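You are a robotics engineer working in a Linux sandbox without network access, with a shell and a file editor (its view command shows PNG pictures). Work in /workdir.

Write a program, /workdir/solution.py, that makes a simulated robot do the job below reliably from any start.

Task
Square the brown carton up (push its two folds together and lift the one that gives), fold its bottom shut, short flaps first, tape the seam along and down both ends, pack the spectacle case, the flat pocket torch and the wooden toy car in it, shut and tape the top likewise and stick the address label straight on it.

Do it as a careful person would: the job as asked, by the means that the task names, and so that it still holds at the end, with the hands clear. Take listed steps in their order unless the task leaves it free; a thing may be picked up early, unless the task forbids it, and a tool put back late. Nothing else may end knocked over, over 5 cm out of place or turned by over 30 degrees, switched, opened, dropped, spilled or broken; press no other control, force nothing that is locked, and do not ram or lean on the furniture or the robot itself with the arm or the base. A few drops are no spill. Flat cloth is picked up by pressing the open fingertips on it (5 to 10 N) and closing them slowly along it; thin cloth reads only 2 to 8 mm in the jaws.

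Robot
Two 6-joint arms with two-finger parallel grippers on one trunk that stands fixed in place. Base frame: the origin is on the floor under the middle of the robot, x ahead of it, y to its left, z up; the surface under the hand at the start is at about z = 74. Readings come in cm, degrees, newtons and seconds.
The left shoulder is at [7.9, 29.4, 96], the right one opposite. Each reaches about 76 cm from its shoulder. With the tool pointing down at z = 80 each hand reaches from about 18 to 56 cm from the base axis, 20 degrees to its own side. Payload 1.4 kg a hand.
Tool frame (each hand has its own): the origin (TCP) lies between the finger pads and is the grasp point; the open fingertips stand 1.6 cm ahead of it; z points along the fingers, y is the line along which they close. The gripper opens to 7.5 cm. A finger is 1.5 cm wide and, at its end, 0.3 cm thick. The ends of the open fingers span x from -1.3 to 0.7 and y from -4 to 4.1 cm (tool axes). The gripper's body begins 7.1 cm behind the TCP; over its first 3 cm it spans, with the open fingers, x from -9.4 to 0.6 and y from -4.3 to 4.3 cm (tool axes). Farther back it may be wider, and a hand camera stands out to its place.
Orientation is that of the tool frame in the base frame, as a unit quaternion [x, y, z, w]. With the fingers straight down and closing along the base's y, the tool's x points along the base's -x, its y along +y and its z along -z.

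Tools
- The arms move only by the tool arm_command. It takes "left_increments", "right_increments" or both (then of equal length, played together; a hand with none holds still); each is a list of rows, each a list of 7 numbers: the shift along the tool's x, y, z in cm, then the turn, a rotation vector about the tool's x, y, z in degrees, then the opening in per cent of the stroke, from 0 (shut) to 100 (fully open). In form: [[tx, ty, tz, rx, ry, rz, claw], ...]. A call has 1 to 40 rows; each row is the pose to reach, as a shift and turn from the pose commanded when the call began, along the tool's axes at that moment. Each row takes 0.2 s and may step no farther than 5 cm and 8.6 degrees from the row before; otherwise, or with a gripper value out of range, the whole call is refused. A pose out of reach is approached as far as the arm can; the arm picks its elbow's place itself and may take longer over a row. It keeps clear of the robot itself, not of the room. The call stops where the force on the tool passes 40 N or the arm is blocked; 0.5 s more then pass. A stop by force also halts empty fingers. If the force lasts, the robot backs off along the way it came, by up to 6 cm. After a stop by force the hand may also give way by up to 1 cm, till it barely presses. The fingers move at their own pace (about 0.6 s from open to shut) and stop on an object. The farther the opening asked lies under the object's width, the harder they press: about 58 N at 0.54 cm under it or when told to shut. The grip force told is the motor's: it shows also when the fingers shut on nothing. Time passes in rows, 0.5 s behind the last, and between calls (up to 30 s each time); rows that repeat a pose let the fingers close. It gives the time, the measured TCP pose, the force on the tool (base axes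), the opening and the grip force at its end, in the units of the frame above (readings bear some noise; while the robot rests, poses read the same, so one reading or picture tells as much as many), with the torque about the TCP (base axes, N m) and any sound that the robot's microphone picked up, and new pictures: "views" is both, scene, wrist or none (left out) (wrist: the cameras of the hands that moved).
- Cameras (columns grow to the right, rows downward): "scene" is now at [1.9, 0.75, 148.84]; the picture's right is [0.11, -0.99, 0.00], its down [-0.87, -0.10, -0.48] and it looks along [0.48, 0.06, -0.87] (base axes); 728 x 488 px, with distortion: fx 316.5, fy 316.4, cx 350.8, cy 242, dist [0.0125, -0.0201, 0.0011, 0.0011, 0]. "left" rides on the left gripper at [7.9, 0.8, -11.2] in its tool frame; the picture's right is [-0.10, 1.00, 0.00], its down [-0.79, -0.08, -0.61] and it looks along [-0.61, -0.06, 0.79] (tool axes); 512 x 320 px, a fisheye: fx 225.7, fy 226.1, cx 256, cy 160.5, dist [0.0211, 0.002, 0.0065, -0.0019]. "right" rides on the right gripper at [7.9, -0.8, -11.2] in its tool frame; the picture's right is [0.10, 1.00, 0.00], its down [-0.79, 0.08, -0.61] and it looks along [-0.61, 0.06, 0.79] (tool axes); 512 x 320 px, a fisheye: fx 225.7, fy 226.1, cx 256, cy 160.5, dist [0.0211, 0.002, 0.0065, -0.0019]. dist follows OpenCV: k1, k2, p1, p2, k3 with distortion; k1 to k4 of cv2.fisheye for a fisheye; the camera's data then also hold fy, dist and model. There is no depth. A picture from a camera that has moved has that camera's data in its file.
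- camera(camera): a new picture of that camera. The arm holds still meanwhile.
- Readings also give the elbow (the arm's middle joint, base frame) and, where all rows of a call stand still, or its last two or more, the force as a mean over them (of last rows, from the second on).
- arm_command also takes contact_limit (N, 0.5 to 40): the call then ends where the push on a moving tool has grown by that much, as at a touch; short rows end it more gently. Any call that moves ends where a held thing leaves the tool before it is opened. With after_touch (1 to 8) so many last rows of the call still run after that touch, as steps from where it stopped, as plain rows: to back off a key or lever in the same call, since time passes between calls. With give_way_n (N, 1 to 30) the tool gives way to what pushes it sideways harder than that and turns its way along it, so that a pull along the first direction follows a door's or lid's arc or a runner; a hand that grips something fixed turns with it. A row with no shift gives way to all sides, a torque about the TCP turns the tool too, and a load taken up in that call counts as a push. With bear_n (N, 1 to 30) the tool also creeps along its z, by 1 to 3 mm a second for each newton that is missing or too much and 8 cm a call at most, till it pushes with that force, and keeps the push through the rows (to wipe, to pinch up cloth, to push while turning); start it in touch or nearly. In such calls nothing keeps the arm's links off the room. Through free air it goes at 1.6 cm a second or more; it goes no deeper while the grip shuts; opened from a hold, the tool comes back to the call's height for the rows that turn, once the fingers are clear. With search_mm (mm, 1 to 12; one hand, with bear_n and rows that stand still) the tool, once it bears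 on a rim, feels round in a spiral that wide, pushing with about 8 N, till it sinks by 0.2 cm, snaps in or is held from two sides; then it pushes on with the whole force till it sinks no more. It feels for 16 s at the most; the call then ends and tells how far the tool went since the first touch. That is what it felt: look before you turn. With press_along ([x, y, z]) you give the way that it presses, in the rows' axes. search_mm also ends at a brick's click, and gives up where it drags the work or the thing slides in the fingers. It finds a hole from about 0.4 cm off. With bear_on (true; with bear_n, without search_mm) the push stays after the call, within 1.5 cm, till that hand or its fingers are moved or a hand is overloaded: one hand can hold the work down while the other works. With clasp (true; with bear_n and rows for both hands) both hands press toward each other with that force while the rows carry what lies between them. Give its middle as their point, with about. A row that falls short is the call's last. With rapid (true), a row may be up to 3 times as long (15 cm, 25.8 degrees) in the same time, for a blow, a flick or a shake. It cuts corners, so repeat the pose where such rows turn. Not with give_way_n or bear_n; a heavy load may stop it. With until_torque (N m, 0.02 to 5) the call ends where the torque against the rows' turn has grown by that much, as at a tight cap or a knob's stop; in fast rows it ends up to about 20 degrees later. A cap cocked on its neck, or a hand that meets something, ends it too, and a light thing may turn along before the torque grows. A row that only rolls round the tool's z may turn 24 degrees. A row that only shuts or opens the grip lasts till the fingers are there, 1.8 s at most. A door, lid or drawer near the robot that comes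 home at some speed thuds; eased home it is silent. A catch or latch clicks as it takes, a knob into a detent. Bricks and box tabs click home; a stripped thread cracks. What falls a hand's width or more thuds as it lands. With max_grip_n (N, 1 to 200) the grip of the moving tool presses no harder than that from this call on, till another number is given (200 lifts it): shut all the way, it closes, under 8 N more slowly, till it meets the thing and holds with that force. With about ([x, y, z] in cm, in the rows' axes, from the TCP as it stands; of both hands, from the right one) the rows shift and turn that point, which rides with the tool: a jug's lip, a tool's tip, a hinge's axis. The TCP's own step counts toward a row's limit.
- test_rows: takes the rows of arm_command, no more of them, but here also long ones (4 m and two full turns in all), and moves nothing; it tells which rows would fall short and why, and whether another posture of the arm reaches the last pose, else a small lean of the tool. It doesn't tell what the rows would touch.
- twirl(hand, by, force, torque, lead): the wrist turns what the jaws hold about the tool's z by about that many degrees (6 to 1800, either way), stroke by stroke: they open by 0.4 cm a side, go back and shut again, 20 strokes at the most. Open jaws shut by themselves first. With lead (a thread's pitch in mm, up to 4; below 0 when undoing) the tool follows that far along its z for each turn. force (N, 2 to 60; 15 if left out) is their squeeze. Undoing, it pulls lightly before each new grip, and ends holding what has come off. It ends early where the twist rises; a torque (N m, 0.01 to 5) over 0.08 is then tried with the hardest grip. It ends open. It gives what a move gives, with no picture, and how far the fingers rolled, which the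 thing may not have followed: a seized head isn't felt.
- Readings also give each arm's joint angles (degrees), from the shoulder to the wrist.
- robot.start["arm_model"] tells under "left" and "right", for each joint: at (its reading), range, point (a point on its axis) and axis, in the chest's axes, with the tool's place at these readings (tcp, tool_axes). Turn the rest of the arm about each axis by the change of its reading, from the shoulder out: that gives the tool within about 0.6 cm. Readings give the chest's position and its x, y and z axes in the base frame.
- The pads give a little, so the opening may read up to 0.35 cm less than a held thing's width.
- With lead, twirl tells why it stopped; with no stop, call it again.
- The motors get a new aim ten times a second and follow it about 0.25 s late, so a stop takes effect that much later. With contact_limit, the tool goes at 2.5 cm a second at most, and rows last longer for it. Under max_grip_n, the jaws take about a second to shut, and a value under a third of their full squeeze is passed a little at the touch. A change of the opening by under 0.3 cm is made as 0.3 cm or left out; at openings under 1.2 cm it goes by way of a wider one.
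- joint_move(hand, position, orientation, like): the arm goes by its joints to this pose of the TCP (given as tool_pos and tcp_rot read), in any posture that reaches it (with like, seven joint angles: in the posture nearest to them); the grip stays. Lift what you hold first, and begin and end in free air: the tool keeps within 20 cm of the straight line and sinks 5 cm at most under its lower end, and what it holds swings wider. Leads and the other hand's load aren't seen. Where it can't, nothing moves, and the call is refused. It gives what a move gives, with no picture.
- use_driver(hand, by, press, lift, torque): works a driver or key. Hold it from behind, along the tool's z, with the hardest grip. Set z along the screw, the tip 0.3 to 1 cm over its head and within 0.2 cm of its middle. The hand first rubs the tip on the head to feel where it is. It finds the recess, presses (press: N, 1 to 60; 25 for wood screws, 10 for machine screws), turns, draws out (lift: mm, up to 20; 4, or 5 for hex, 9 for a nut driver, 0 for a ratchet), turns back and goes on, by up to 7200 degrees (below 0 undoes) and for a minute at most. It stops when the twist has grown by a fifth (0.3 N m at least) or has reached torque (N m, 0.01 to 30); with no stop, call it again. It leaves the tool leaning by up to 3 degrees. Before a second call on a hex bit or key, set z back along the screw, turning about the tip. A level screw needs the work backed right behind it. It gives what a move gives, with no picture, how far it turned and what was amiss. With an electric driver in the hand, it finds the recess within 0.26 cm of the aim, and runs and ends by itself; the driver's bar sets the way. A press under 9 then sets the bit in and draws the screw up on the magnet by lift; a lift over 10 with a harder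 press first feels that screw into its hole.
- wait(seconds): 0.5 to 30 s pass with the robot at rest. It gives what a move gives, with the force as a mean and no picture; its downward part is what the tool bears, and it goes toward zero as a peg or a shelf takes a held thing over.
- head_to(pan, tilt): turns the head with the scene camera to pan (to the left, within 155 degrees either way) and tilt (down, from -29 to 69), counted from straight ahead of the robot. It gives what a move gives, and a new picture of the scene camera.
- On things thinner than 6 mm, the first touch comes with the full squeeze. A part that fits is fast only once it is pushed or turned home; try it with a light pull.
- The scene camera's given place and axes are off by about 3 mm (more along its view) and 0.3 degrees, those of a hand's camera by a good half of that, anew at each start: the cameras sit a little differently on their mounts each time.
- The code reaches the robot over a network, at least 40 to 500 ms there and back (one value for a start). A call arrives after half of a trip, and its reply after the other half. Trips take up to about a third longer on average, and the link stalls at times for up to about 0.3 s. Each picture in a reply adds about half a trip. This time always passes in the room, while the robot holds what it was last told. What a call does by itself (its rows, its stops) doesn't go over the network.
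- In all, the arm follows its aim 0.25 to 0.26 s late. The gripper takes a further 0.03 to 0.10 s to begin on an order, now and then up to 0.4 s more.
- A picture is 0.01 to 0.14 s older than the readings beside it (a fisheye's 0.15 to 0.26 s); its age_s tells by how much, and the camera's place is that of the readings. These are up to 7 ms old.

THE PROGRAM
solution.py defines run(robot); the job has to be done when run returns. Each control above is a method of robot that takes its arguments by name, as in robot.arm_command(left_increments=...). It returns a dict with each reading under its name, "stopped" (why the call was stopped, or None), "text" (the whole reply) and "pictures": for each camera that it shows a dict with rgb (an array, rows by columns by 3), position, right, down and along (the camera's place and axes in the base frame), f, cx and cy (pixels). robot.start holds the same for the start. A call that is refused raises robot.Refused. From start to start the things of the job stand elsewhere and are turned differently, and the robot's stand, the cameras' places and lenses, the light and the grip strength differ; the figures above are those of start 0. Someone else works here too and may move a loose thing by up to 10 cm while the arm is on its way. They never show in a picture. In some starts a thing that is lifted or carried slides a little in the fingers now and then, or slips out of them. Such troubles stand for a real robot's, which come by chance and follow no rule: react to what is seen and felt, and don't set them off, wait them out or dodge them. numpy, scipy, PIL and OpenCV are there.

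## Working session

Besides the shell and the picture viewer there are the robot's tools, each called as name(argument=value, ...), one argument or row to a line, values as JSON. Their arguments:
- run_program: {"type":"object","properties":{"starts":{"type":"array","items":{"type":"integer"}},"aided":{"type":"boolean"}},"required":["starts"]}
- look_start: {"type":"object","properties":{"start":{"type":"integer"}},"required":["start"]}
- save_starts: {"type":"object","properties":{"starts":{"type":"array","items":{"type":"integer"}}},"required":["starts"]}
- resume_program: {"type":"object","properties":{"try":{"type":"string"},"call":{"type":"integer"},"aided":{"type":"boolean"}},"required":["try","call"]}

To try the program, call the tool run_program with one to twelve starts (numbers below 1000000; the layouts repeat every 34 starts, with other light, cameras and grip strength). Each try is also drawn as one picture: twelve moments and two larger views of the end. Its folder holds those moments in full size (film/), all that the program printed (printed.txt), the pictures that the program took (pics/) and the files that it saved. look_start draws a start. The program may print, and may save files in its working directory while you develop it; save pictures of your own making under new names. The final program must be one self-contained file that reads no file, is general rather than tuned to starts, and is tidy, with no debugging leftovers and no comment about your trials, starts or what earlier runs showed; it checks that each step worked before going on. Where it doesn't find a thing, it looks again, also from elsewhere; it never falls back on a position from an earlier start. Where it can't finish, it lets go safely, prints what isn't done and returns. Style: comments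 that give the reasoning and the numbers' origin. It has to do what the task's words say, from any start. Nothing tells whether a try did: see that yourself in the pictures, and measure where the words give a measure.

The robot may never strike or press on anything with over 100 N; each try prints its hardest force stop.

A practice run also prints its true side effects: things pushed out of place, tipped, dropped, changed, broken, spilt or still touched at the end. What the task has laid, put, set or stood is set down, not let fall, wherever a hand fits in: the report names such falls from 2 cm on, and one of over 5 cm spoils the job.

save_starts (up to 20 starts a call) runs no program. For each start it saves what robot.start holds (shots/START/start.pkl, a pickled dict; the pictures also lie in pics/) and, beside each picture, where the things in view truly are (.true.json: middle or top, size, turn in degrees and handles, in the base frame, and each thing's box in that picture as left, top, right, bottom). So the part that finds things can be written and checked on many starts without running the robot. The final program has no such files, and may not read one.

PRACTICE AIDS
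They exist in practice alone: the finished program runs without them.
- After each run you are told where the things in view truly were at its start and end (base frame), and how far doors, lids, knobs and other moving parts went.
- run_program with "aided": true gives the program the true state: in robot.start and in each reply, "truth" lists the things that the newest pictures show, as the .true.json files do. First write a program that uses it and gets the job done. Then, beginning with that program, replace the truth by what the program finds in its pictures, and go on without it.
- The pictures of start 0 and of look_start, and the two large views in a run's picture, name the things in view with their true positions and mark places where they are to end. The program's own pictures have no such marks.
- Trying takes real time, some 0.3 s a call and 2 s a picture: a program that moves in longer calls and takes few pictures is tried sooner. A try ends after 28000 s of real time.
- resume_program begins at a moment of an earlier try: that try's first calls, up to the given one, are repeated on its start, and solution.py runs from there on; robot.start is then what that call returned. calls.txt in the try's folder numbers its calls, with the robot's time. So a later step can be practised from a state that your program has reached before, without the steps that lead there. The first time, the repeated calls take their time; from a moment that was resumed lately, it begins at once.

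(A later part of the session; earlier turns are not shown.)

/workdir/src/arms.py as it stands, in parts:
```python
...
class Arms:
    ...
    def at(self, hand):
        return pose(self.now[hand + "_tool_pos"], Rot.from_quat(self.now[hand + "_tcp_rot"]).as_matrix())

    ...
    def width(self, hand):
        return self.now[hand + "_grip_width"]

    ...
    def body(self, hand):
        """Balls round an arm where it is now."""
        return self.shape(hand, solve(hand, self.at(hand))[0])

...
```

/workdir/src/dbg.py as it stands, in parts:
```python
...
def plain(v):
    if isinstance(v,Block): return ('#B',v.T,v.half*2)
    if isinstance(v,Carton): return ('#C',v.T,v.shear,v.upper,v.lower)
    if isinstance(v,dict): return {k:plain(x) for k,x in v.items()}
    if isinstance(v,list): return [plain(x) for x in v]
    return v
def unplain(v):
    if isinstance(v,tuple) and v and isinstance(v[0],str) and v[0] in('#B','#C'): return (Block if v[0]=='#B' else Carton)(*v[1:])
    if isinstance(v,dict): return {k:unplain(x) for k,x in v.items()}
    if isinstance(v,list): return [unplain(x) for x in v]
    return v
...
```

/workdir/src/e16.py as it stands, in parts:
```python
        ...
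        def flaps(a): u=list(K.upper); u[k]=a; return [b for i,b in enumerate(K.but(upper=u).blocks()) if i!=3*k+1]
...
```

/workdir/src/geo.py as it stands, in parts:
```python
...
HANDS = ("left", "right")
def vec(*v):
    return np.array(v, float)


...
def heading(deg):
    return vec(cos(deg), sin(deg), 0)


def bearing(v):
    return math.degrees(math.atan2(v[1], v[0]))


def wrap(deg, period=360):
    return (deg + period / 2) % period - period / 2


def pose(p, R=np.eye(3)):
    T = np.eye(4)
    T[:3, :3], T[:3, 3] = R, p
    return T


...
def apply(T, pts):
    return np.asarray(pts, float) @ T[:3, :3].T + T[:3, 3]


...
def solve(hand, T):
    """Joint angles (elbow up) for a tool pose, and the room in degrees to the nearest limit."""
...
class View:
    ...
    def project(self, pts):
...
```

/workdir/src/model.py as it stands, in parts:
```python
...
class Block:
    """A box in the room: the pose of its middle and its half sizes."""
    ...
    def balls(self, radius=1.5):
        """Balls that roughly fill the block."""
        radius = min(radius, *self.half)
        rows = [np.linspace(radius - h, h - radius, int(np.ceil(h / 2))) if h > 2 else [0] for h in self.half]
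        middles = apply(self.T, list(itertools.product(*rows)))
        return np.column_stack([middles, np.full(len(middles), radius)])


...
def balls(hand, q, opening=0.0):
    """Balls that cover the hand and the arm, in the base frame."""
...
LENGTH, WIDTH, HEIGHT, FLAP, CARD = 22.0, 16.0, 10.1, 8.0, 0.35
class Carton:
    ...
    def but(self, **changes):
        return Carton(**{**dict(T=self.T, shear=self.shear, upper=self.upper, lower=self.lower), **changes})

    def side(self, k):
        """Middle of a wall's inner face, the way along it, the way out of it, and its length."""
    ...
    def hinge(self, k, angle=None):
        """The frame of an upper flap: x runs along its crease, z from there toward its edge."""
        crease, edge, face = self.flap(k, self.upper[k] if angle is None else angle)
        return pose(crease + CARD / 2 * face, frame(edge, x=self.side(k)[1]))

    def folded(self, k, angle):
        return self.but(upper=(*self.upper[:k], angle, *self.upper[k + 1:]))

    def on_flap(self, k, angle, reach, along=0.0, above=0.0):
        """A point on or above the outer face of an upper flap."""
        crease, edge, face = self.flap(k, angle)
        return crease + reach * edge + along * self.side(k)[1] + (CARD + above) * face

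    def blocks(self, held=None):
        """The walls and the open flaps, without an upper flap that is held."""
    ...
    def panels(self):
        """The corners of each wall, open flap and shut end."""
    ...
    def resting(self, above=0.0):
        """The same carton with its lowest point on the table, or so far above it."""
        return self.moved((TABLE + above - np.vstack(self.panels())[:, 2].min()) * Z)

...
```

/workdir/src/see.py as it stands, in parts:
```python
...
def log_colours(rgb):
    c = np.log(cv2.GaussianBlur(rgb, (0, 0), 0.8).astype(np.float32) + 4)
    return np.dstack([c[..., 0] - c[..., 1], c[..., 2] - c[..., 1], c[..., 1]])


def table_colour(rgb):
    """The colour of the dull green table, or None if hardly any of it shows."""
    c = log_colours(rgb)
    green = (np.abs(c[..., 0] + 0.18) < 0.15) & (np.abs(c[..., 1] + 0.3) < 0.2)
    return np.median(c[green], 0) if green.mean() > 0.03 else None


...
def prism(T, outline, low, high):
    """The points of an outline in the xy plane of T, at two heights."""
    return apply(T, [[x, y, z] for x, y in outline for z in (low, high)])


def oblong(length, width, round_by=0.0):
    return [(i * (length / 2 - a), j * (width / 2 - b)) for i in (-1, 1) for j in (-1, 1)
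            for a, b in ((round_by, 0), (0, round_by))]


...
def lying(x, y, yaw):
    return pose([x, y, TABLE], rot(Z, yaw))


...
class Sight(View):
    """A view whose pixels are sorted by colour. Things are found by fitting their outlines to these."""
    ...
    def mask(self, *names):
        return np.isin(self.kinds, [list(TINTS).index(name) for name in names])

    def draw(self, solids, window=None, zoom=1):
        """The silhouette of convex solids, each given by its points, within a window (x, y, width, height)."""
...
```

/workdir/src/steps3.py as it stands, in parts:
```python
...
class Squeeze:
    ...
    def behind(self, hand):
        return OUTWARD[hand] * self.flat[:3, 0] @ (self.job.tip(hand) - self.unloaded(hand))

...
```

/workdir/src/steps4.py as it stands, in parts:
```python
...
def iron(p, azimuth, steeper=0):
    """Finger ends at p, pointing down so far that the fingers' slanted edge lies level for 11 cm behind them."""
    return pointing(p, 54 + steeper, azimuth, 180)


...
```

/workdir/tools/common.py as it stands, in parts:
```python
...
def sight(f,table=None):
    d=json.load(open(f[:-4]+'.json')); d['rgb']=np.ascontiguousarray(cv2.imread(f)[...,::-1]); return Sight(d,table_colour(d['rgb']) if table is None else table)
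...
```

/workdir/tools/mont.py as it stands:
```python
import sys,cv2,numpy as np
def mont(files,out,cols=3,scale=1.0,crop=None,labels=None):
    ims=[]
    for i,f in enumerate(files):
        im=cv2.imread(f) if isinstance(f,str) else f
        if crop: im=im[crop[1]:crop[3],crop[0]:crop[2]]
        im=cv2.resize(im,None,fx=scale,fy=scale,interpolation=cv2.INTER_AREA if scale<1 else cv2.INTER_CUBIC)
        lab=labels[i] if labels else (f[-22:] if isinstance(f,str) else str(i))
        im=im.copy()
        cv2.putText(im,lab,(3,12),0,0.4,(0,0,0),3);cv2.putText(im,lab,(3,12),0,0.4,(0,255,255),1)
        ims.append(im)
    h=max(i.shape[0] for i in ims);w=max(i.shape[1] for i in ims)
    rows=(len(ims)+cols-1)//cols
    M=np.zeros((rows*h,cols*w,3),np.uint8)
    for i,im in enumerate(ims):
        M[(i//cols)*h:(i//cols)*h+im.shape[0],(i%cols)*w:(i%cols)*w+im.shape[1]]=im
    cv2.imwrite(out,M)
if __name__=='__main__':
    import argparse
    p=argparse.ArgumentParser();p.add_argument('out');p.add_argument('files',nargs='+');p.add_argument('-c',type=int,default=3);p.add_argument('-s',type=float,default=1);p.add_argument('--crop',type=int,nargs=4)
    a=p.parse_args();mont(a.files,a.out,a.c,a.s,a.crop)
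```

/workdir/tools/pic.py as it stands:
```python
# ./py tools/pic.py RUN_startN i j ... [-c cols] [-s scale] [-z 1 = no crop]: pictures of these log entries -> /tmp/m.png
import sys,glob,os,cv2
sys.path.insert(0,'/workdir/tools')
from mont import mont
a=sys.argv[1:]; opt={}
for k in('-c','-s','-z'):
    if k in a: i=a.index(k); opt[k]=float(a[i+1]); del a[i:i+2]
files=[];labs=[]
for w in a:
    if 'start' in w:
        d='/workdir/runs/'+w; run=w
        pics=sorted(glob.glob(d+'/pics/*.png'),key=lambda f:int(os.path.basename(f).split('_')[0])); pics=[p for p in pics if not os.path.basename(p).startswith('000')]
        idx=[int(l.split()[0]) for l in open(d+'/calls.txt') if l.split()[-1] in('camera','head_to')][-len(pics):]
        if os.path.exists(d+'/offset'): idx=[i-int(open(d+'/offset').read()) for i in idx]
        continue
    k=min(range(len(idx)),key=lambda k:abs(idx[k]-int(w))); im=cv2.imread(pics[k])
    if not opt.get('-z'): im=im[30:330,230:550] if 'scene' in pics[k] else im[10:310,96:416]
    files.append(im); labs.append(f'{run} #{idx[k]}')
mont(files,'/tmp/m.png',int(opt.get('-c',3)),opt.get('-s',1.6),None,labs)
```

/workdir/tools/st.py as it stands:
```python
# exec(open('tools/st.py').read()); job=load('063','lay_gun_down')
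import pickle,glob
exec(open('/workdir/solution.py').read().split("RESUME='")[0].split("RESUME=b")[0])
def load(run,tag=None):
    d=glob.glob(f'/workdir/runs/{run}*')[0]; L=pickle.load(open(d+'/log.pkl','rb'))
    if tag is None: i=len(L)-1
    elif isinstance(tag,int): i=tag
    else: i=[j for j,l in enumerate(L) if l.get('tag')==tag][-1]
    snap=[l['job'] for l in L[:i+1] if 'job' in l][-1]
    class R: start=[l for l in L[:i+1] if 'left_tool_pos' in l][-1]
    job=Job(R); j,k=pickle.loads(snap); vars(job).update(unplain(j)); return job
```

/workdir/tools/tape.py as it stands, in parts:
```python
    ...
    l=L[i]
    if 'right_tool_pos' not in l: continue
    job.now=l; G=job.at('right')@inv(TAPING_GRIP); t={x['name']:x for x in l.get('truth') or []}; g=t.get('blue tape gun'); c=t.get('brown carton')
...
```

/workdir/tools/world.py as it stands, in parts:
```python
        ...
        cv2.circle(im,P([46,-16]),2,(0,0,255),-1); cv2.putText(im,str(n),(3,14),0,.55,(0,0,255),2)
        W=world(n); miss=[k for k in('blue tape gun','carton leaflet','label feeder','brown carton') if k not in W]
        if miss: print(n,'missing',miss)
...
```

```bash
cd /workdir && cat > /tmp/a.py <<'E'
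exec(open('/workdir/tools/st.py').read())
job=load('072_start3',129)
for bx in ((46,-23,-57),(40,-25.4,-61)):
  carton=job.carton.but(T=lying(*bx)).resting()
  level = carton.middle + (HEIGHT / 2 + CARD) * Z
  for swing in (-90,-70,-50,-35,-25,25,35,50):
    forward = heading(bearing(carton.seam) + swing); out=[]
    for along in (-6,-3,0,3,6):
        out.append([int(solve('right',iron(level + along * carton.seam + 5.3 * forward + up * Z, bearing(forward)))[1]) for up in (8.2,0)])
    print(swing,out,solve('right',iron(level + 5.3 * forward + 8.2 * Z, bearing(forward)))[0].round())
E
./py /tmp/a.py
```

```text
-90 [[-48, -38], [-47, -39], [-47, -39], [-46, -38], [-45, -37]] [ 14.  66. -76. 135. -11. -16.]
-70 [[-46, -25], [-45, -26], [-44, -30], [-42, -34], [-41, -33]] [ 17.  65. -76. 132. -20. -30.]
-50 [[-36, -12], [-38, -11], [-39, -10], [-36, -10], [-34, -11]] [ 20.  63. -76. 127. -28. -47.]
-35 [[-20, 0], [-18, 1], [-16, 2], [-15, 4], [-15, 5]] [ 21.  45. -44. 105. -33. -62.]
-25 [[-10, 7], [-8, 10], [-5, 12], [-3, 14], [-2, 16]] [ 22.  38. -31.  94. -35. -73.]
25 [[-5, -5], [-11, -11], [-16, -16], [-21, -21], [-25, -25]] [  20.   10.    9.   47.  -27. -134.]
35 [[-17, -17], [-23, -23], [-27, -27], [-32, -32], [-36, -36]] [  18.    6.   14.   41.  -22. -146.]
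50 [[-35, -35], [-39, -39], [-44, -44], [-48, -48], [-52, -52]] [  14.    3.   19.   35.  -12. -162.]
-90 [[-33, -14], [-35, -15], [-37, -16], [-41, -18], [-48, -21]] [ 12.  50. -51. 125. -10. -14.]
-70 [[-29, -10], [-28, -10], [-29, -10], [-30, -10], [-31, -11]] [ 16.  44. -40. 117. -19. -28.]
-50 [[-20, -3], [-19, -1], [-18, 0], [-17, 0], [-16, 1]] [ 19.  35. -26. 106. -27. -44.]
-35 [[-12, 4], [-10, 7], [-8, 9], [-5, 11], [-3, 13]] [ 21.  28. -16.  96. -32. -58.]
-25 [[-6, 11], [-3, 14], [0, 17], [2, 20], [5, 22]] [ 22.  23.  -9.  89. -34. -68.]
25 [[1, 1], [-5, -5], [-11, -11], [-17, -17], [-23, -23]] [  20.   -3.   22.   48.  -29. -130.]
35 [[-11, -11], [-17, -17], [-24, -24], [-29, -29], [-34, -34]] [  18.   -7.   26.   42.  -24. -142.]
50 [[-29, -29], [-35, -35], [-41, -41], [-46, -46], [-51, -51]] [  14.  -11.   31.   37.  -14. -159.]
```

```bash
cd /workdir && sed -n '1,135p' src/see.py
```

```text
# ---------------------------------------------------------------- seeing
# Colours as log(red / green) and log(blue / green), less those of the table. That cancels the
# light and the camera's cast: what is left varies by about 0.03.
TINTS = {"table": (0, 0), "card": (0.4, -0.16), "tape": (0.6, -0.5), "red": (0.98, 0.28), "blue": (-0.22, 0.55),
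         "lime": (-0.6, -0.5), "grey": (0.17, 0.17), "floor": (0.7, 0)}


def log_colours(rgb):
    c = np.log(cv2.GaussianBlur(rgb, (0, 0), 0.8).astype(np.float32) + 4)
    return np.dstack([c[..., 0] - c[..., 1], c[..., 2] - c[..., 1], c[..., 1]])


def table_colour(rgb):
    """The colour of the dull green table, or None if hardly any of it shows."""
    c = log_colours(rgb)
    green = (np.abs(c[..., 0] + 0.18) < 0.15) & (np.abs(c[..., 1] + 0.3) < 0.2)
    return np.median(c[green], 0) if green.mean() > 0.03 else None


def corners(block):
    return apply(block.T, np.array(list(itertools.product((-1, 1), repeat=3))) * block.half)


def prism(T, outline, low, high):
    """The points of an outline in the xy plane of T, at two heights."""
    return apply(T, [[x, y, z] for x, y in outline for z in (low, high)])


def oblong(length, width, round_by=0.0):
    return [(i * (length / 2 - a), j * (width / 2 - b)) for i in (-1, 1) for j in (-1, 1)
            for a, b in ((round_by, 0), (0, round_by))]


def circle(x, y, radius):
    return [(x + radius * cos(a), y + radius * sin(a)) for a in range(0, 360, 20)]


def lying(x, y, yaw):
    return pose([x, y, TABLE], rot(Z, yaw))


def grown(mask, by):
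    return cv2.dilate(mask.astype(np.uint8), cv2.getStructuringElement(cv2.MORPH_ELLIPSE, (2 * by + 1,) * 2)) > 0


class Sight(View):
    """A view whose pixels are sorted by colour. Things are found by fitting their outlines to these."""

    def __init__(self, pic, table, tcp=None):
        super().__init__(pic)
        self.tcp = tcp  # of the hand that carries the camera
        c = log_colours(self.rgb) - table
        self.light = c[..., 2]
        self.kinds = np.argmin([np.hypot(c[..., 0] - a, c[..., 1] - b) for a, b in TINTS.values()], 0)
        # The fingers are so dark that their tint means nothing.
        self.kinds[self.light < -2.0] = list(TINTS).index("grey")

    def mask(self, *names):
        return np.isin(self.kinds, [list(TINTS).index(name) for name in names])

    def draw(self, solids, window=None, zoom=1):
        """The silhouette of convex solids, each given by its points, within a window (x, y, width, height)."""
        x, y, w, h = window or (0, 0, *self.kinds.shape[::-1])
        canvas = np.zeros((h * zoom, w * zoom), np.uint8)
        px = ((self.project(np.vstack(solids)) - (x, y) + 0.5) * zoom - 0.5) * 16
        for part in np.split(px.round().astype(np.int32), np.cumsum([len(s) for s in solids])[:-1]):
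            cv2.fillConvexPoly(canvas, cv2.convexHull(part), 1, shift=4)
        return canvas

    def behind(self, spheres, margin=1.5):
        """The pixels that these balls may cover."""
        cube = np.array([unit(d) for d in itertools.product((-1, 0, 1), repeat=3) if any(d)])
        ahead = [b for b in spheres if (b[:3] - self.T[:3, 3]) @ self.T[:3, 2] > b[3] + margin]
        return self.draw([b[:3] + (b[3] + margin) * cube for b in ahead]) > 0 if ahead else self.kinds < 0

    def blobs(self, mask, z, least):
        """The middles, on the level z, of the three largest patches that cover at least so many square cm."""
        _, _, stats, middles = cv2.connectedComponentsWithStats(mask.astype(np.uint8))
        found = []
        for i in 1 + np.argsort(-stats[1:, 4])[:3]:
            p = self.on_plane(middles[i], z * Z)[0]
            if stats[i, 4] * (np.linalg.norm(p - self.T[:3, 3]) / self.K[0, 0]) ** 2 > least:
                found.append(p)
        return found

    def fit(self, score, solids, starts, spread):
        """The parameters whose silhouette gathers the most score (1 for the thing, -1 against it, 0 unknown).

        The search begins at the best of the starts; what the picture leaves open stays there. Also gives
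        the shares of the silhouette that speak for it and against it.
        """
        score, spread = score.astype(np.float32), np.asarray(spread, float)
        start = np.asarray(max(starts, key=lambda p: score[self.draw(solids(*p)) > 0].sum()), float)
        window = cv2.boundingRect(grown(self.draw(solids(*start)), 25).astype(np.uint8))
        x, y, w, h = window
        if not w:
            return start, 0.0, 1.0
        zoom = 3 if w * h < 12000 else 2
        fine = cv2.resize(score[y:y + h, x:x + w], None, fx=zoom, fy=zoom)

        def loss(p):
            inside = self.draw(solids(*p), window, zoom)
            return 5 * np.sum(((p - start) / spread) ** 2) - cv2.mean(fine, inside)[0] * cv2.countNonZero(inside) / zoom**2

        best = start
        for size in (1, -0.5, 0.25):
            simplex = np.vstack([best, best + np.diag(spread * size)])
            options = dict(initial_simplex=simplex, xatol=0.05, fatol=0.5, maxfev=70 * len(start))
            best = minimize(loss, best, method="Nelder-Mead", options=options).x
        inside = fine[self.draw(solids(*best), window, zoom) > 0]
        return (best, np.mean(inside > 0.5), np.mean(inside < -0.5)) if len(inside) else (start, 0.0, 1.0)

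    def search(self, score, solids, seeds, yaws, least, long=False):
        """The pose on the table of a thing whose solids(pose) lie round one of the seeds, or None.

        A hand is tilted by some degrees against its reading. To its camera the table then seems tilted, which would
        misplace a long thing by 3 cm if it were not fitted too.
        """
        def seen(x, y, yaw, *tilt):
            T = lying(x, y, yaw)
            return solids(pose(self.tcp, from_rotvec([*tilt, 0])) @ shifted(T, -self.tcp) if tilt else T)

        count = 5 if long and self.fisheye else 3
        for p in seeds:
            found, share, against = self.fit(score, seen, [(p[0], p[1], yaw, 0, 0)[:count] for yaw in yaws], (2, 2, 12, 3, 3)[:count])
            if share > least and against < max(0.12, 0.25 * share):
                return lying(*found[:3])
        return None

    def table(self):
        """The outline of the table top in the base frame."""
        solid = cv2.morphologyEx(self.mask("table").astype(np.uint8), cv2.MORPH_OPEN, np.ones((7, 7)))
        hull = cv2.convexHull(cv2.findNonZero(solid))
```

```bash
cd /workdir && grep "^==" runs/072_start3/printed.txt | cut -c1-40 | tr '\n' ';'; ./py tools/pic.py 072_start3 58 68 76 104 118 129 -c 3 -s 1.3
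```

```text
== survey #3 t8 cpu1;== square_up #36 t65 cpu5;== stand_up #42 t84 cpu5;== set_square #56 t124 cpu7;== moved tape gun #68 t142 cpu7;== bend_right_flap #77 t168 cpu8;== iron_right_flap #83 t190 cpu9;== push_left_flap #95 t220 cpu11;== spread_near_flap #103 t235 cpu11;== hold_short_flaps #106 t244 cpu12;== finish_long_flap #117 t275 cpu13;== finish_long_flap #129 t303 cpu14;== shut_end #129 t303 cpu14;== press_long_flaps #144 t323 cpu15;== draw_tape #176 t390 cpu15;== press_long_flaps #217 t459 cpu18;
```

View /tmp/m.png

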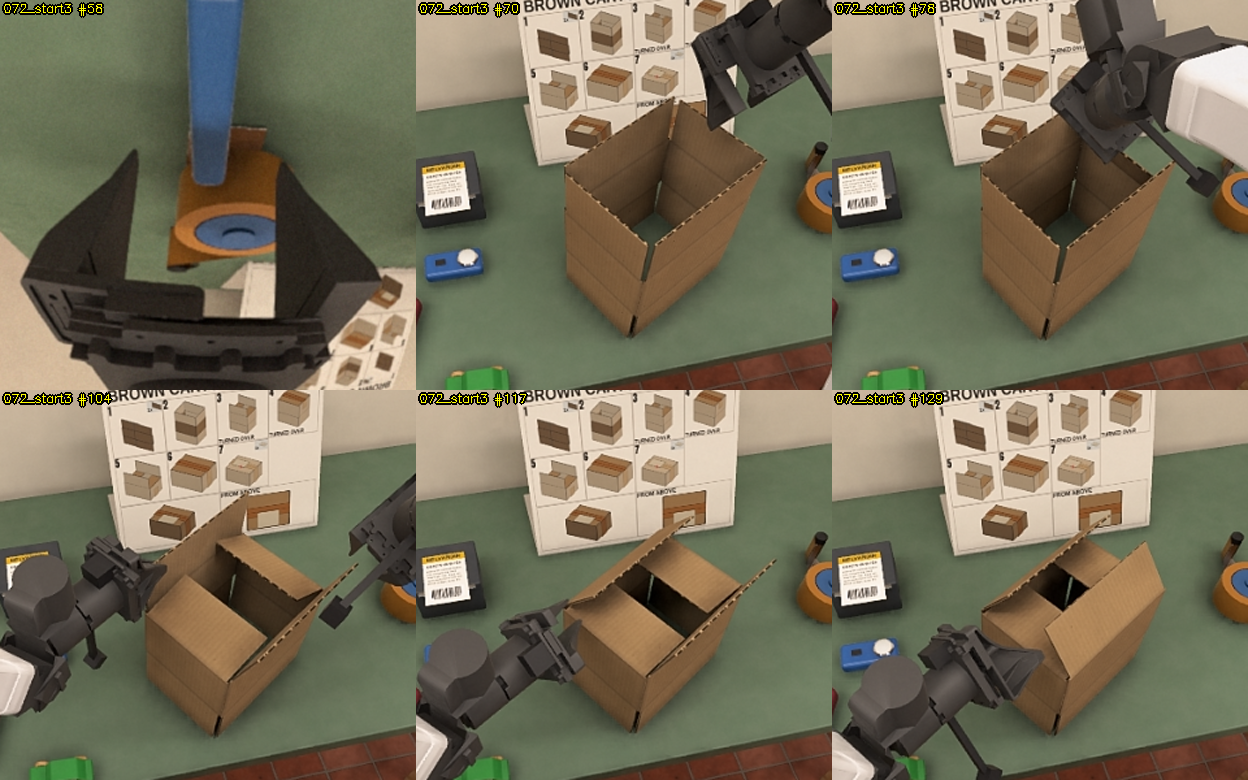

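```bash
cd /workdir && cat tools/world.py | head -30; cat > tools/flapset.py <<'E'
# builds /tmp/flaps.pkl: (run, idx, picfile, carton, bodies, true angles) for scene pictures of the standing carton
exec(open('/workdir/tools/st.py').read())
import re
out=[]
for d in sorted(glob.glob('/workdir/runs/0[5-9]*')+glob.glob('/workdir/runs/1*')):
    if len(sys.argv)>1 and os.path.basename(d)<sys.argv[1]: continue
    try: L=pickle.load(open(d+'/log.pkl','rb'))
    except Exception: continue
    pics=[p for p in sorted(glob.glob(d+'/pics/*.png'),key=lambda f:int(os.path.basename(f).split('_')[0])) if not os.path.basename(p).startswith('000')]
    calls=[l.split() for l in open(d+'/calls.txt') if l.split() and l.split()[0].isdigit()]
    idx=[int(l[0]) for l in calls if l[-1] in('camera','head_to')][-len(pics):]; off=int(calls[-1][0])-(len(L)-1)
    last=None
    for p,i in zip(pics,idx):
        i-=off
        if 'scene' not in p or not 0<=i<len(L)-1 or not L[i].get('truth'): continue
        t={x['name'].replace('brown carton ',''):x for x in L[i]['truth']}; c=t.get('brown carton')
        snap=[l['job'] for l in L[i:] if 'job' in l]
        if not c or not snap or abs(c['tilt']-90)>2: continue
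        K=unplain(pickle.loads(snap[0])[0]).get('carton')
        if K is None or K.axis[2]<.9 or K.upper is None or min(np.linalg.norm(K.side(j)[0]-c['centre']) for j in(1,3))>1.0 or abs(wrap(bearing(K.seam)-c['yaw'],180))>3: continue
        ang=[None]*4
        for n,v in t.items():
            if 'flap' in n and 'now' in v and v['centre'][2]>K.middle[2]+2:
                k=min(range(4),key=lambda k:np.linalg.norm(K.on_flap(k,v['now'],4)-v['centre'])); ang[k]=v['now']
        now=[l for l in L[:i+1] if 'left_tool_pos' in l][-1]
        key=(tuple(round((a or 0)/4) for a in ang),tuple(np.round(vec(*now['left_tool_pos'],*now['right_tool_pos'])/4)))
        if key==last: continue
        last=key
        B=np.vstack([balls(h,solve(h,pose(now[h+'_tool_pos'],Rot.from_quat(now[h+'_tcp_rot']).as_matrix()))[0],now[h+'_grip_width']) for h in HANDS])
        out.append((os.path.basename(d),i,p,plain(K),B,ang))
pickle.dump(out,open('/tmp/flaps.pkl','wb')); print(len(out))
E
./py tools/flapset.py
```

```text
# truth of the 34 layouts (survey runs 040-043): world(n) -> {name: thing}, pic(n) -> View with parked arms
from common import *
def rundir(n): return glob.glob(f'/workdir/runs/04[0-3]_start{n%34}')[0]
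_W={}
def world(n):
    if n not in _W:
        T={}
        for l in pickle.load(open(rundir(n)+'/log.pkl','rb')):
            for t in l.get('truth') or []: T[t['name']]=t
        _W[n]=T
    return _W[n]
def pic(n): return load(rundir(n)+'/pics/004_scene.png')
if __name__=='__main__':
    ims=[]
    for n in range(34):
        V=pic(n); s=3.0
        im=V.warp(vec(100,60,74),-Y/s,-X/s,(int(150*s),int(88*s)))[...,::-1].copy()
        P=lambda p:(int((60-p[1])*s),int((100-p[0])*s))
        cv2.circle(im,P([46,-16]),2,(0,0,255),-1); cv2.putText(im,str(n),(3,14),0,.55,(0,0,255),2)
        W=world(n); miss=[k for k in('blue tape gun','carton leaflet','label feeder','brown carton') if k not in W]
        if miss: print(n,'missing',miss)
        ims.append(im)
    ims+= [ims[0]*0]*2
    for k in range(2): cv2.imwrite(f'/workdir/view/w{k}.png',np.vstack([np.hstack(ims[18*k+3*r:18*k+3*r+3]) for r in range(6)]))
    for k in('blue tape gun','carton leaflet','label feeder'):
        print(k,[(n,*np.round(world(n)[k]['centre'][:2]).astype(int).tolist(),round(world(n)[k]['yaw'])) for n in range(34) if k in world(n)])
    print(world(12)['carton leaflet'])
98
```

```bash
cd /workdir && grep -n "def load" -A8 tools/common.py; grep -n "class View" -A32 src/geo.py | head -50
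cat > /tmp/flapfit.py <<'E'
def flap_angles(sight, carton, arms):
    """The angles at which the picture shows edges all round the upper flaps. A flap that is hidden keeps its angle."""
    eye, hidden = sight.T[:3, 3], sight.behind(arms, 0.7)
    colours = log_colours(sight.rgb)
    angles = np.arange(-44, 97, 2)
    for k in (0, 1, 2, 3) * 2:
        half = carton.side(k)[3] / 2 - 0.2
        borders = [np.linspace((-half, 0, FLAP), (half, 0, FLAP), 24)] + [np.linspace((x, 0, 2), (x, 0, FLAP), 10) for x in (-half, half)]
        scores = -0.02 * np.abs(angles - carton.upper[k])
        for border in borders:
            points = np.array([apply(carton.hinge(k, a), border) for a in angles])
            px = sight.project(points).astype(np.float32)
            along = px[:, -1:] - px[:, :1]
            normal = along[..., ::-1] * (1, -1) / np.linalg.norm(along, axis=-1, keepdims=True)
            shows = ~cv2.remap(hidden.astype(np.uint8), px, None, cv2.INTER_NEAREST).astype(bool)
            for block in carton.blocks(held=k):
                shows &= ~block.crossed(points + 0.02 * (eye - points), eye)
            row = np.array([cv2.remap(colours, (px + by * normal).astype(np.float32), None, cv2.INTER_LINEAR) for by in np.arange(-3, 4)])
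            step = np.minimum(np.linalg.norm((row[2:] - row[:-2]) * TW, axis=-1), CLIP) / CLIP
            scores += ((step - BASEL) * shows).sum(-1).max(0)
        carton = carton.folded(k, int(angles[np.argmax(scores)]))
    return carton.upper
def crossed(self, starts, end):
        """Whether the lines from the starts to the end pass through the block."""
        a, b = ((p - self.T[:3, 3]) @ self.T[:3, :3] for p in (starts, end))
        cuts = np.array([(sign * self.half - a) / (b - a) for sign in (-1, 1)])
        return np.maximum(cuts.min(0).max(-1), 0) < cuts.max(0).min(-1)
Block.crossed=crossed
E
cat > tools/flaptest.py <<'E'
import sys,json
exec(open('/workdir/tools/st.py').read())
if os.path.exists('/tmp/flapfit.py'): exec(open('/tmp/flapfit.py').read())
def sight_of(p):
    j=json.load(open(p[:-4]+'.json')); j['rgb']=cv2.imread(p)[...,::-1].copy(); return Sight(j,table_colour(j['rgb']))
D=pickle.load(open('/tmp/flaps.pkl','rb')); S=[sight_of(d[2]) for d in D]
def test(show=True):
    E=[]; rng=np.random.default_rng(0)
    for (run,i,p,K,B,ang),s in zip(D,S):
        K=unplain(K); guess=tuple((a if a is not None else u)+rng.uniform(-20,20) for a,u in zip(ang,K.upper))
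        got=flap_angles(s,K.but(upper=guess),B); e=[g-a if a is not None else 0 for g,a in zip(got,ang)]; E.append(e)
        if show and max(map(abs,e))>8: print(run,i,'true',[a and round(a) for a in ang],'got',got)
    E=np.abs(E); print('median',np.median(E,0),'>8:',(E>8).sum(0),'>15',(E>15).sum(0),len(E))
if __name__=='__main__':
  for TW,CLIP,BASEL in (((2,2,1),.25,.5),((2,2,1),.15,.5),((2,2,1),.4,.3),((1,1,1),.25,.3)): t=time.time(); test(False); print(time.time()-t)
E
./py tools/flaptest.py
```

```text
7:def load(f):
8-    d=json.load(open(f[:-4]+'.json')); d['rgb']=cv2.imread(f)[...,::-1]; return View(d)
9-def grid(im,o,ppc,every=2):
10-    im=im.copy()
11-    for k in range(-60,60,every):
12-        x=int(round((k-o[0])*ppc)); y=int(round((o[1]-k)*ppc))
13-        if 0<=x<im.shape[1]: cv2.line(im,(x,0),(x,8),(255,255,0),1); cv2.putText(im,str(k),(x-6,20),0,.35,(255,255,0),1)
14-        if 0<=y<im.shape[0]: cv2.line(im,(0,y),(8,y),(255,255,0),1); cv2.putText(im,str(k),(10,y+4),0,.35,(255,255,0),1)
15-    for i in range(-60,60,every):
158:class View:
159-    """One picture with its camera model."""
160-
161-    def __init__(self, pic):
162-        self.rgb = np.ascontiguousarray(pic["rgb"])
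163-        self.T = pose(pic["position"], np.column_stack([pic["right"], pic["down"], pic["along"]]))
164-        u, _, vt = np.linalg.svd(self.T[:3, :3])
165-        self.T[:3, :3] = u @ vt
166-        self.K = np.array([[pic["f"], 0, pic["cx"]], [0, pic.get("fy", pic["f"]), pic["cy"]], [0, 0, 1.0]])
167-        self.dist = np.array(pic.get("dist", np.zeros(5)), float)
168-        self.fisheye = pic.get("model") == "fisheye"
169-
170-    def project(self, pts):
171-        c = apply(inv(self.T), pts)
172-        x, y, z = c[..., 0], c[..., 1], c[..., 2]
173-        k = self.dist
174-        if self.fisheye:
175-            r = np.hypot(x, y) + 1e-9
176-            t = np.arctan2(r, z)
177-            s = t * (1 + k[0] * t**2 + k[1] * t**4 + k[2] * t**6 + k[3] * t**8) / r
178-            u, v = x * s, y * s
179-        else:
180-            z = np.maximum(z, 1e-3)
181-            x, y = np.clip(x / z, -1.6, 1.6), np.clip(y / z, -1.6, 1.6)
182-            r2 = x * x + y * y
183-            s = 1 + k[0] * r2 + k[1] * r2**2 + k[4] * r2**3
184-            u = x * s + 2 * k[2] * x * y + k[3] * (r2 + 2 * x * x)
185-            v = y * s + k[2] * (r2 + 2 * y * y) + 2 * k[3] * x * y
186-        return np.stack([u * self.K[0, 0] + self.K[0, 2], v * self.K[1, 1] + self.K[1, 2]], -1)
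187-
188-    def rays(self, px):
189-        px = np.asarray(px, float).reshape(-1, 1, 2)
190-        if self.fisheye:
median [3.1 1.7 2.2 1.9] >8: [23  9 10  2] >15 [19  3  2  0] 98
11.094480514526367
median [3.7 2.7 2.9 2.2] >8: [21 13 11  2] >15 [14  5  3  0] 98
11.262606382369995
median [2.9 1.4 2.  1.7] >8: [17  8  4  1] >15 [14  4  2  0] 98
11.447310447692871
median [2.7 1.7 2.  1.6] >8: [20  8  4  2] >15 [16  4  3  0] 98
11.484609603881836
```

```bash
cd /workdir && cat > /tmp/a.py <<'E'
__name__='x'; exec(open('/workdir/tools/flaptest.py').read())
TW,CLIP,BASEL=(2,2,1),.4,.3
test()
E
./py /tmp/a.py
```

```text
051_start3 10 true [30, -1, 0, -1] got (-4, 0, 2, 0)
053_start3 5 true [111, -2, 0, -1] got (74, -6, -4, 4)
053_start3 7 true [66, -2, 0, -1] got (70, -12, -2, 6)
053_start3 30 true [93, 1, 89, -20] got (78, -4, 2, -32)
056_start3 5 true [111, -2, 0, -1] got (96, -8, -4, 2)
056_start3 7 true [66, -2, 0, -1] got (70, -12, -2, 6)
056_start3 32 true [95, 1, 98, -18] got (6, -2, 94, -20)
056_start3 41 true [89, 44, 84, -18] got (44, 42, 78, -14)
064_start3 94 true [-1, -2, None, -0.0] got (78, 0, -2, 0)
072_start0 78 true [-0.0, -2, 0.0, 0.0] got (0, -2, -10, 0)
072_start0 80 true [-0.0, -2, 0.0, 0.0] got (52, -2, -8, 2)
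072_start0 101 true [31, 0, -1, 1] got (46, 0, 0, 0)
072_start1 125 true [30, -3, -0.0, 1] got (46, -8, -2, 0)
072_start17 195 true [-0.0, -1, 0.0, 0.0] got (0, 88, -4, 0)
072_start17 216 true [28, 1, 0.0, -0.0] got (-6, 0, -2, 4)
072_start17 267 true [87, 39, 87, 39] got (84, 40, 78, 40)
072_start17 275 true [87, 39, 87, 39] got (38, 38, -16, 34)
072_start20 59 true [-0.0, -7, 0.0, 0.0] got (58, -16, 0, 2)
072_start3 45 true [-0.0, -5, 0.0, 0.0] got (48, -10, -8, 2)
072_start3 80 true [29, -3, 0.0, -1] got (42, -2, 0, 0)
072_start3 113 true [89, 42, 84, -19] got (84, 26, 86, -14)
072_start3 119 true [88, 40, 84, -19] got (86, 28, 82, -14)
072_start3 139 true [86, 35, 87, 41] got (24, 92, 92, 36)
072_start9 47 true [None, -11, 0, 0] got (28, 86, -2, 2)
072_start9 88 true [64, -8, -1, -1] got (2, -6, 2, 2)
median [2.9 1.4 2.  1.7] >8: [17  8  4  1] >15 [14  4  2  0] 98
```

```bash
cd /workdir && cp /tmp/flapfit.py tools/flapfit.py && cat > /tmp/a.py <<'E'
__name__='x'; exec(open('/workdir/tools/flaptest.py').read())
from mont import mont
ims=[];labs=[]
for (run,i,p,K,B,ang),s in zip(D,S):
    if ang[3] and ang[3]>80 and len(ims)<6:
        K=unplain(K); im=s.rgb[...,::-1].copy(); hid=s.behind(B,0.0); out=[]
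        card=np.percentile(s.light[s.mask('card')&(s.draw(K.panels())>0)],80)
        for side in (1,-1):
            m=s.draw([prism(K.T@pose(side*2.2*Y),oblong(6.5,3.4),*[HEIGHT/2+CARD]*2)])>0
            m2=m&~hid; out.append((m.sum(),m2.sum(),((s.light<card-1)&m2).sum(),((s.light<card-2.3)&m).sum()))
            cv2.drawContours(im,cv2.findContours(m.astype(np.uint8),0,1)[0],-1,(0,255,0),1)
        cv2.drawContours(im,cv2.findContours(hid.astype(np.uint8),0,1)[0],-1,(255,255,0),1)
        c=s.project(K.middle+5*Z).astype(int); ims.append(im[c[1]-70:c[1]+70,c[0]-80:c[0]+80]); labs.append(f'{run} {i}'); print(run,i,ang,[tuple(map(int,o)) for o in out])
mont(ims,'/tmp/m.png',3,2.5,None,labs)
E
./py /tmp/a.py
```

```text
Traceback (most recent call last):
  File "/tmp/a.py", line 14, in <module>
    mont(ims,'/tmp/m.png',3,2.5,None,labs)
    ~~~~^^^^^^^^^^^^^^^^^^^^^^^^^^^^^^^^^^
  File "/workdir/tools/mont.py", line 12, in mont
    h=max(i.shape[0] for i in ims);w=max(i.shape[1] for i in ims)
ValueError: max() iterable argument is empty
```

View /tmp/m.png

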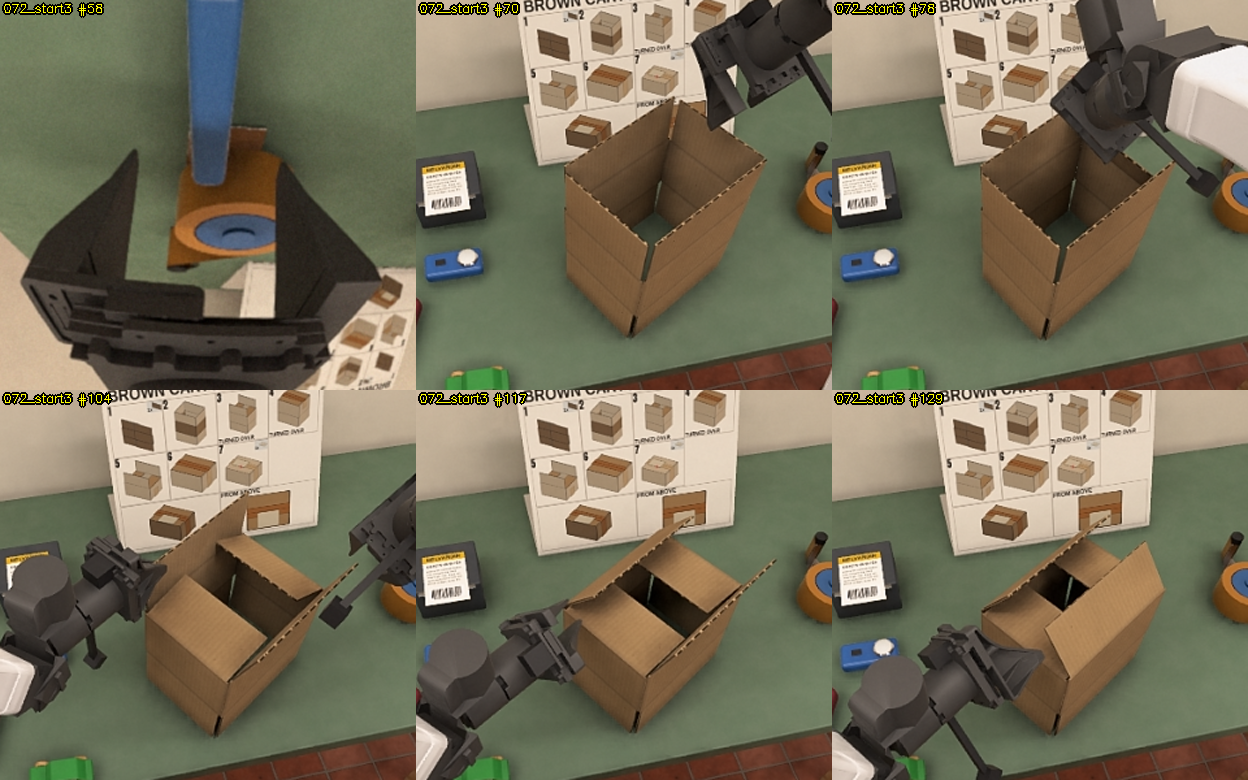

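```bash
cd /workdir && cat >> tools/st.py <<'E'
def sight_at(run,i,cam='scene'):
    import json
    d=glob.glob(f'/workdir/runs/{run}*')[0]; pics=[p for p in sorted(glob.glob(d+'/pics/*.png'),key=lambda f:int(os.path.basename(f).split('_')[0])) if not os.path.basename(p).startswith('000')]
    idx=[int(l.split()[0]) for l in open(d+'/calls.txt') if l.split()[-1] in('camera','head_to')][-len(pics):]
    p=min((abs(k-i),p) for k,p in zip(idx,pics) if cam in os.path.basename(p))[1]
    j=json.load(open(p[:-4]+'.json')); j['rgb']=cv2.imread(p)[...,::-1].copy(); c=table_colour(j['rgb'])
    return Sight(j,c if c is not None else load(run,i).colours['scene'],None if cam=='scene' else load(run,i).at(cam)[:3,3])
E
cat > /tmp/a.py <<'E'
exec(open('/workdir/tools/st.py').read()); sys.path.insert(0,'/workdir/tools')
from mont import mont
ims=[];labs=[]
for run,i in (('072_start3',144),('072_start3',217),('072_start17',279)):
        job=load(run,i); s=sight_at(run,i); K=job.carton; im=s.rgb[...,::-1].copy(); hid=s.behind(job.body('left'),0.0); out=[]
        card=np.percentile(s.light[s.mask('card')&(s.draw(K.panels())>0)],80)
        for side in (1,-1):
            m=s.draw([prism(K.T@pose(side*2.2*Y),oblong(6.5,3.4),*[HEIGHT/2+CARD]*2)])>0
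            m2=m&~hid; out.append((m.sum(),m2.sum(),((s.light<card-1)&m2).sum(),((s.light<card-2.3)&m).sum()))
            cv2.drawContours(im,cv2.findContours(m.astype(np.uint8),0,1)[0],-1,(0,255,0),1)
        cv2.drawContours(im,cv2.findContours(hid.astype(np.uint8),0,1)[0],-1,(255,255,0),1)
        c=s.project(K.middle+5*Z).astype(int); ims.append(im[c[1]-70:c[1]+70,c[0]-80:c[0]+80]); labs.append(f'{run} {i}'); print(run,i,[tuple(map(int,o)) for o in out])
mont(ims,'/tmp/m.png',3,2.5,None,labs)
E
./py /tmp/a.py
```

```text
072_start3 144 [(483, 228, 122, 9), (529, 503, 12, 0)]
072_start3 217 [(652, 652, 0, 0), (720, 720, 0, 0)]
072_start17 279 [(473, 178, 3, 0), (519, 519, 0, 0)]
```

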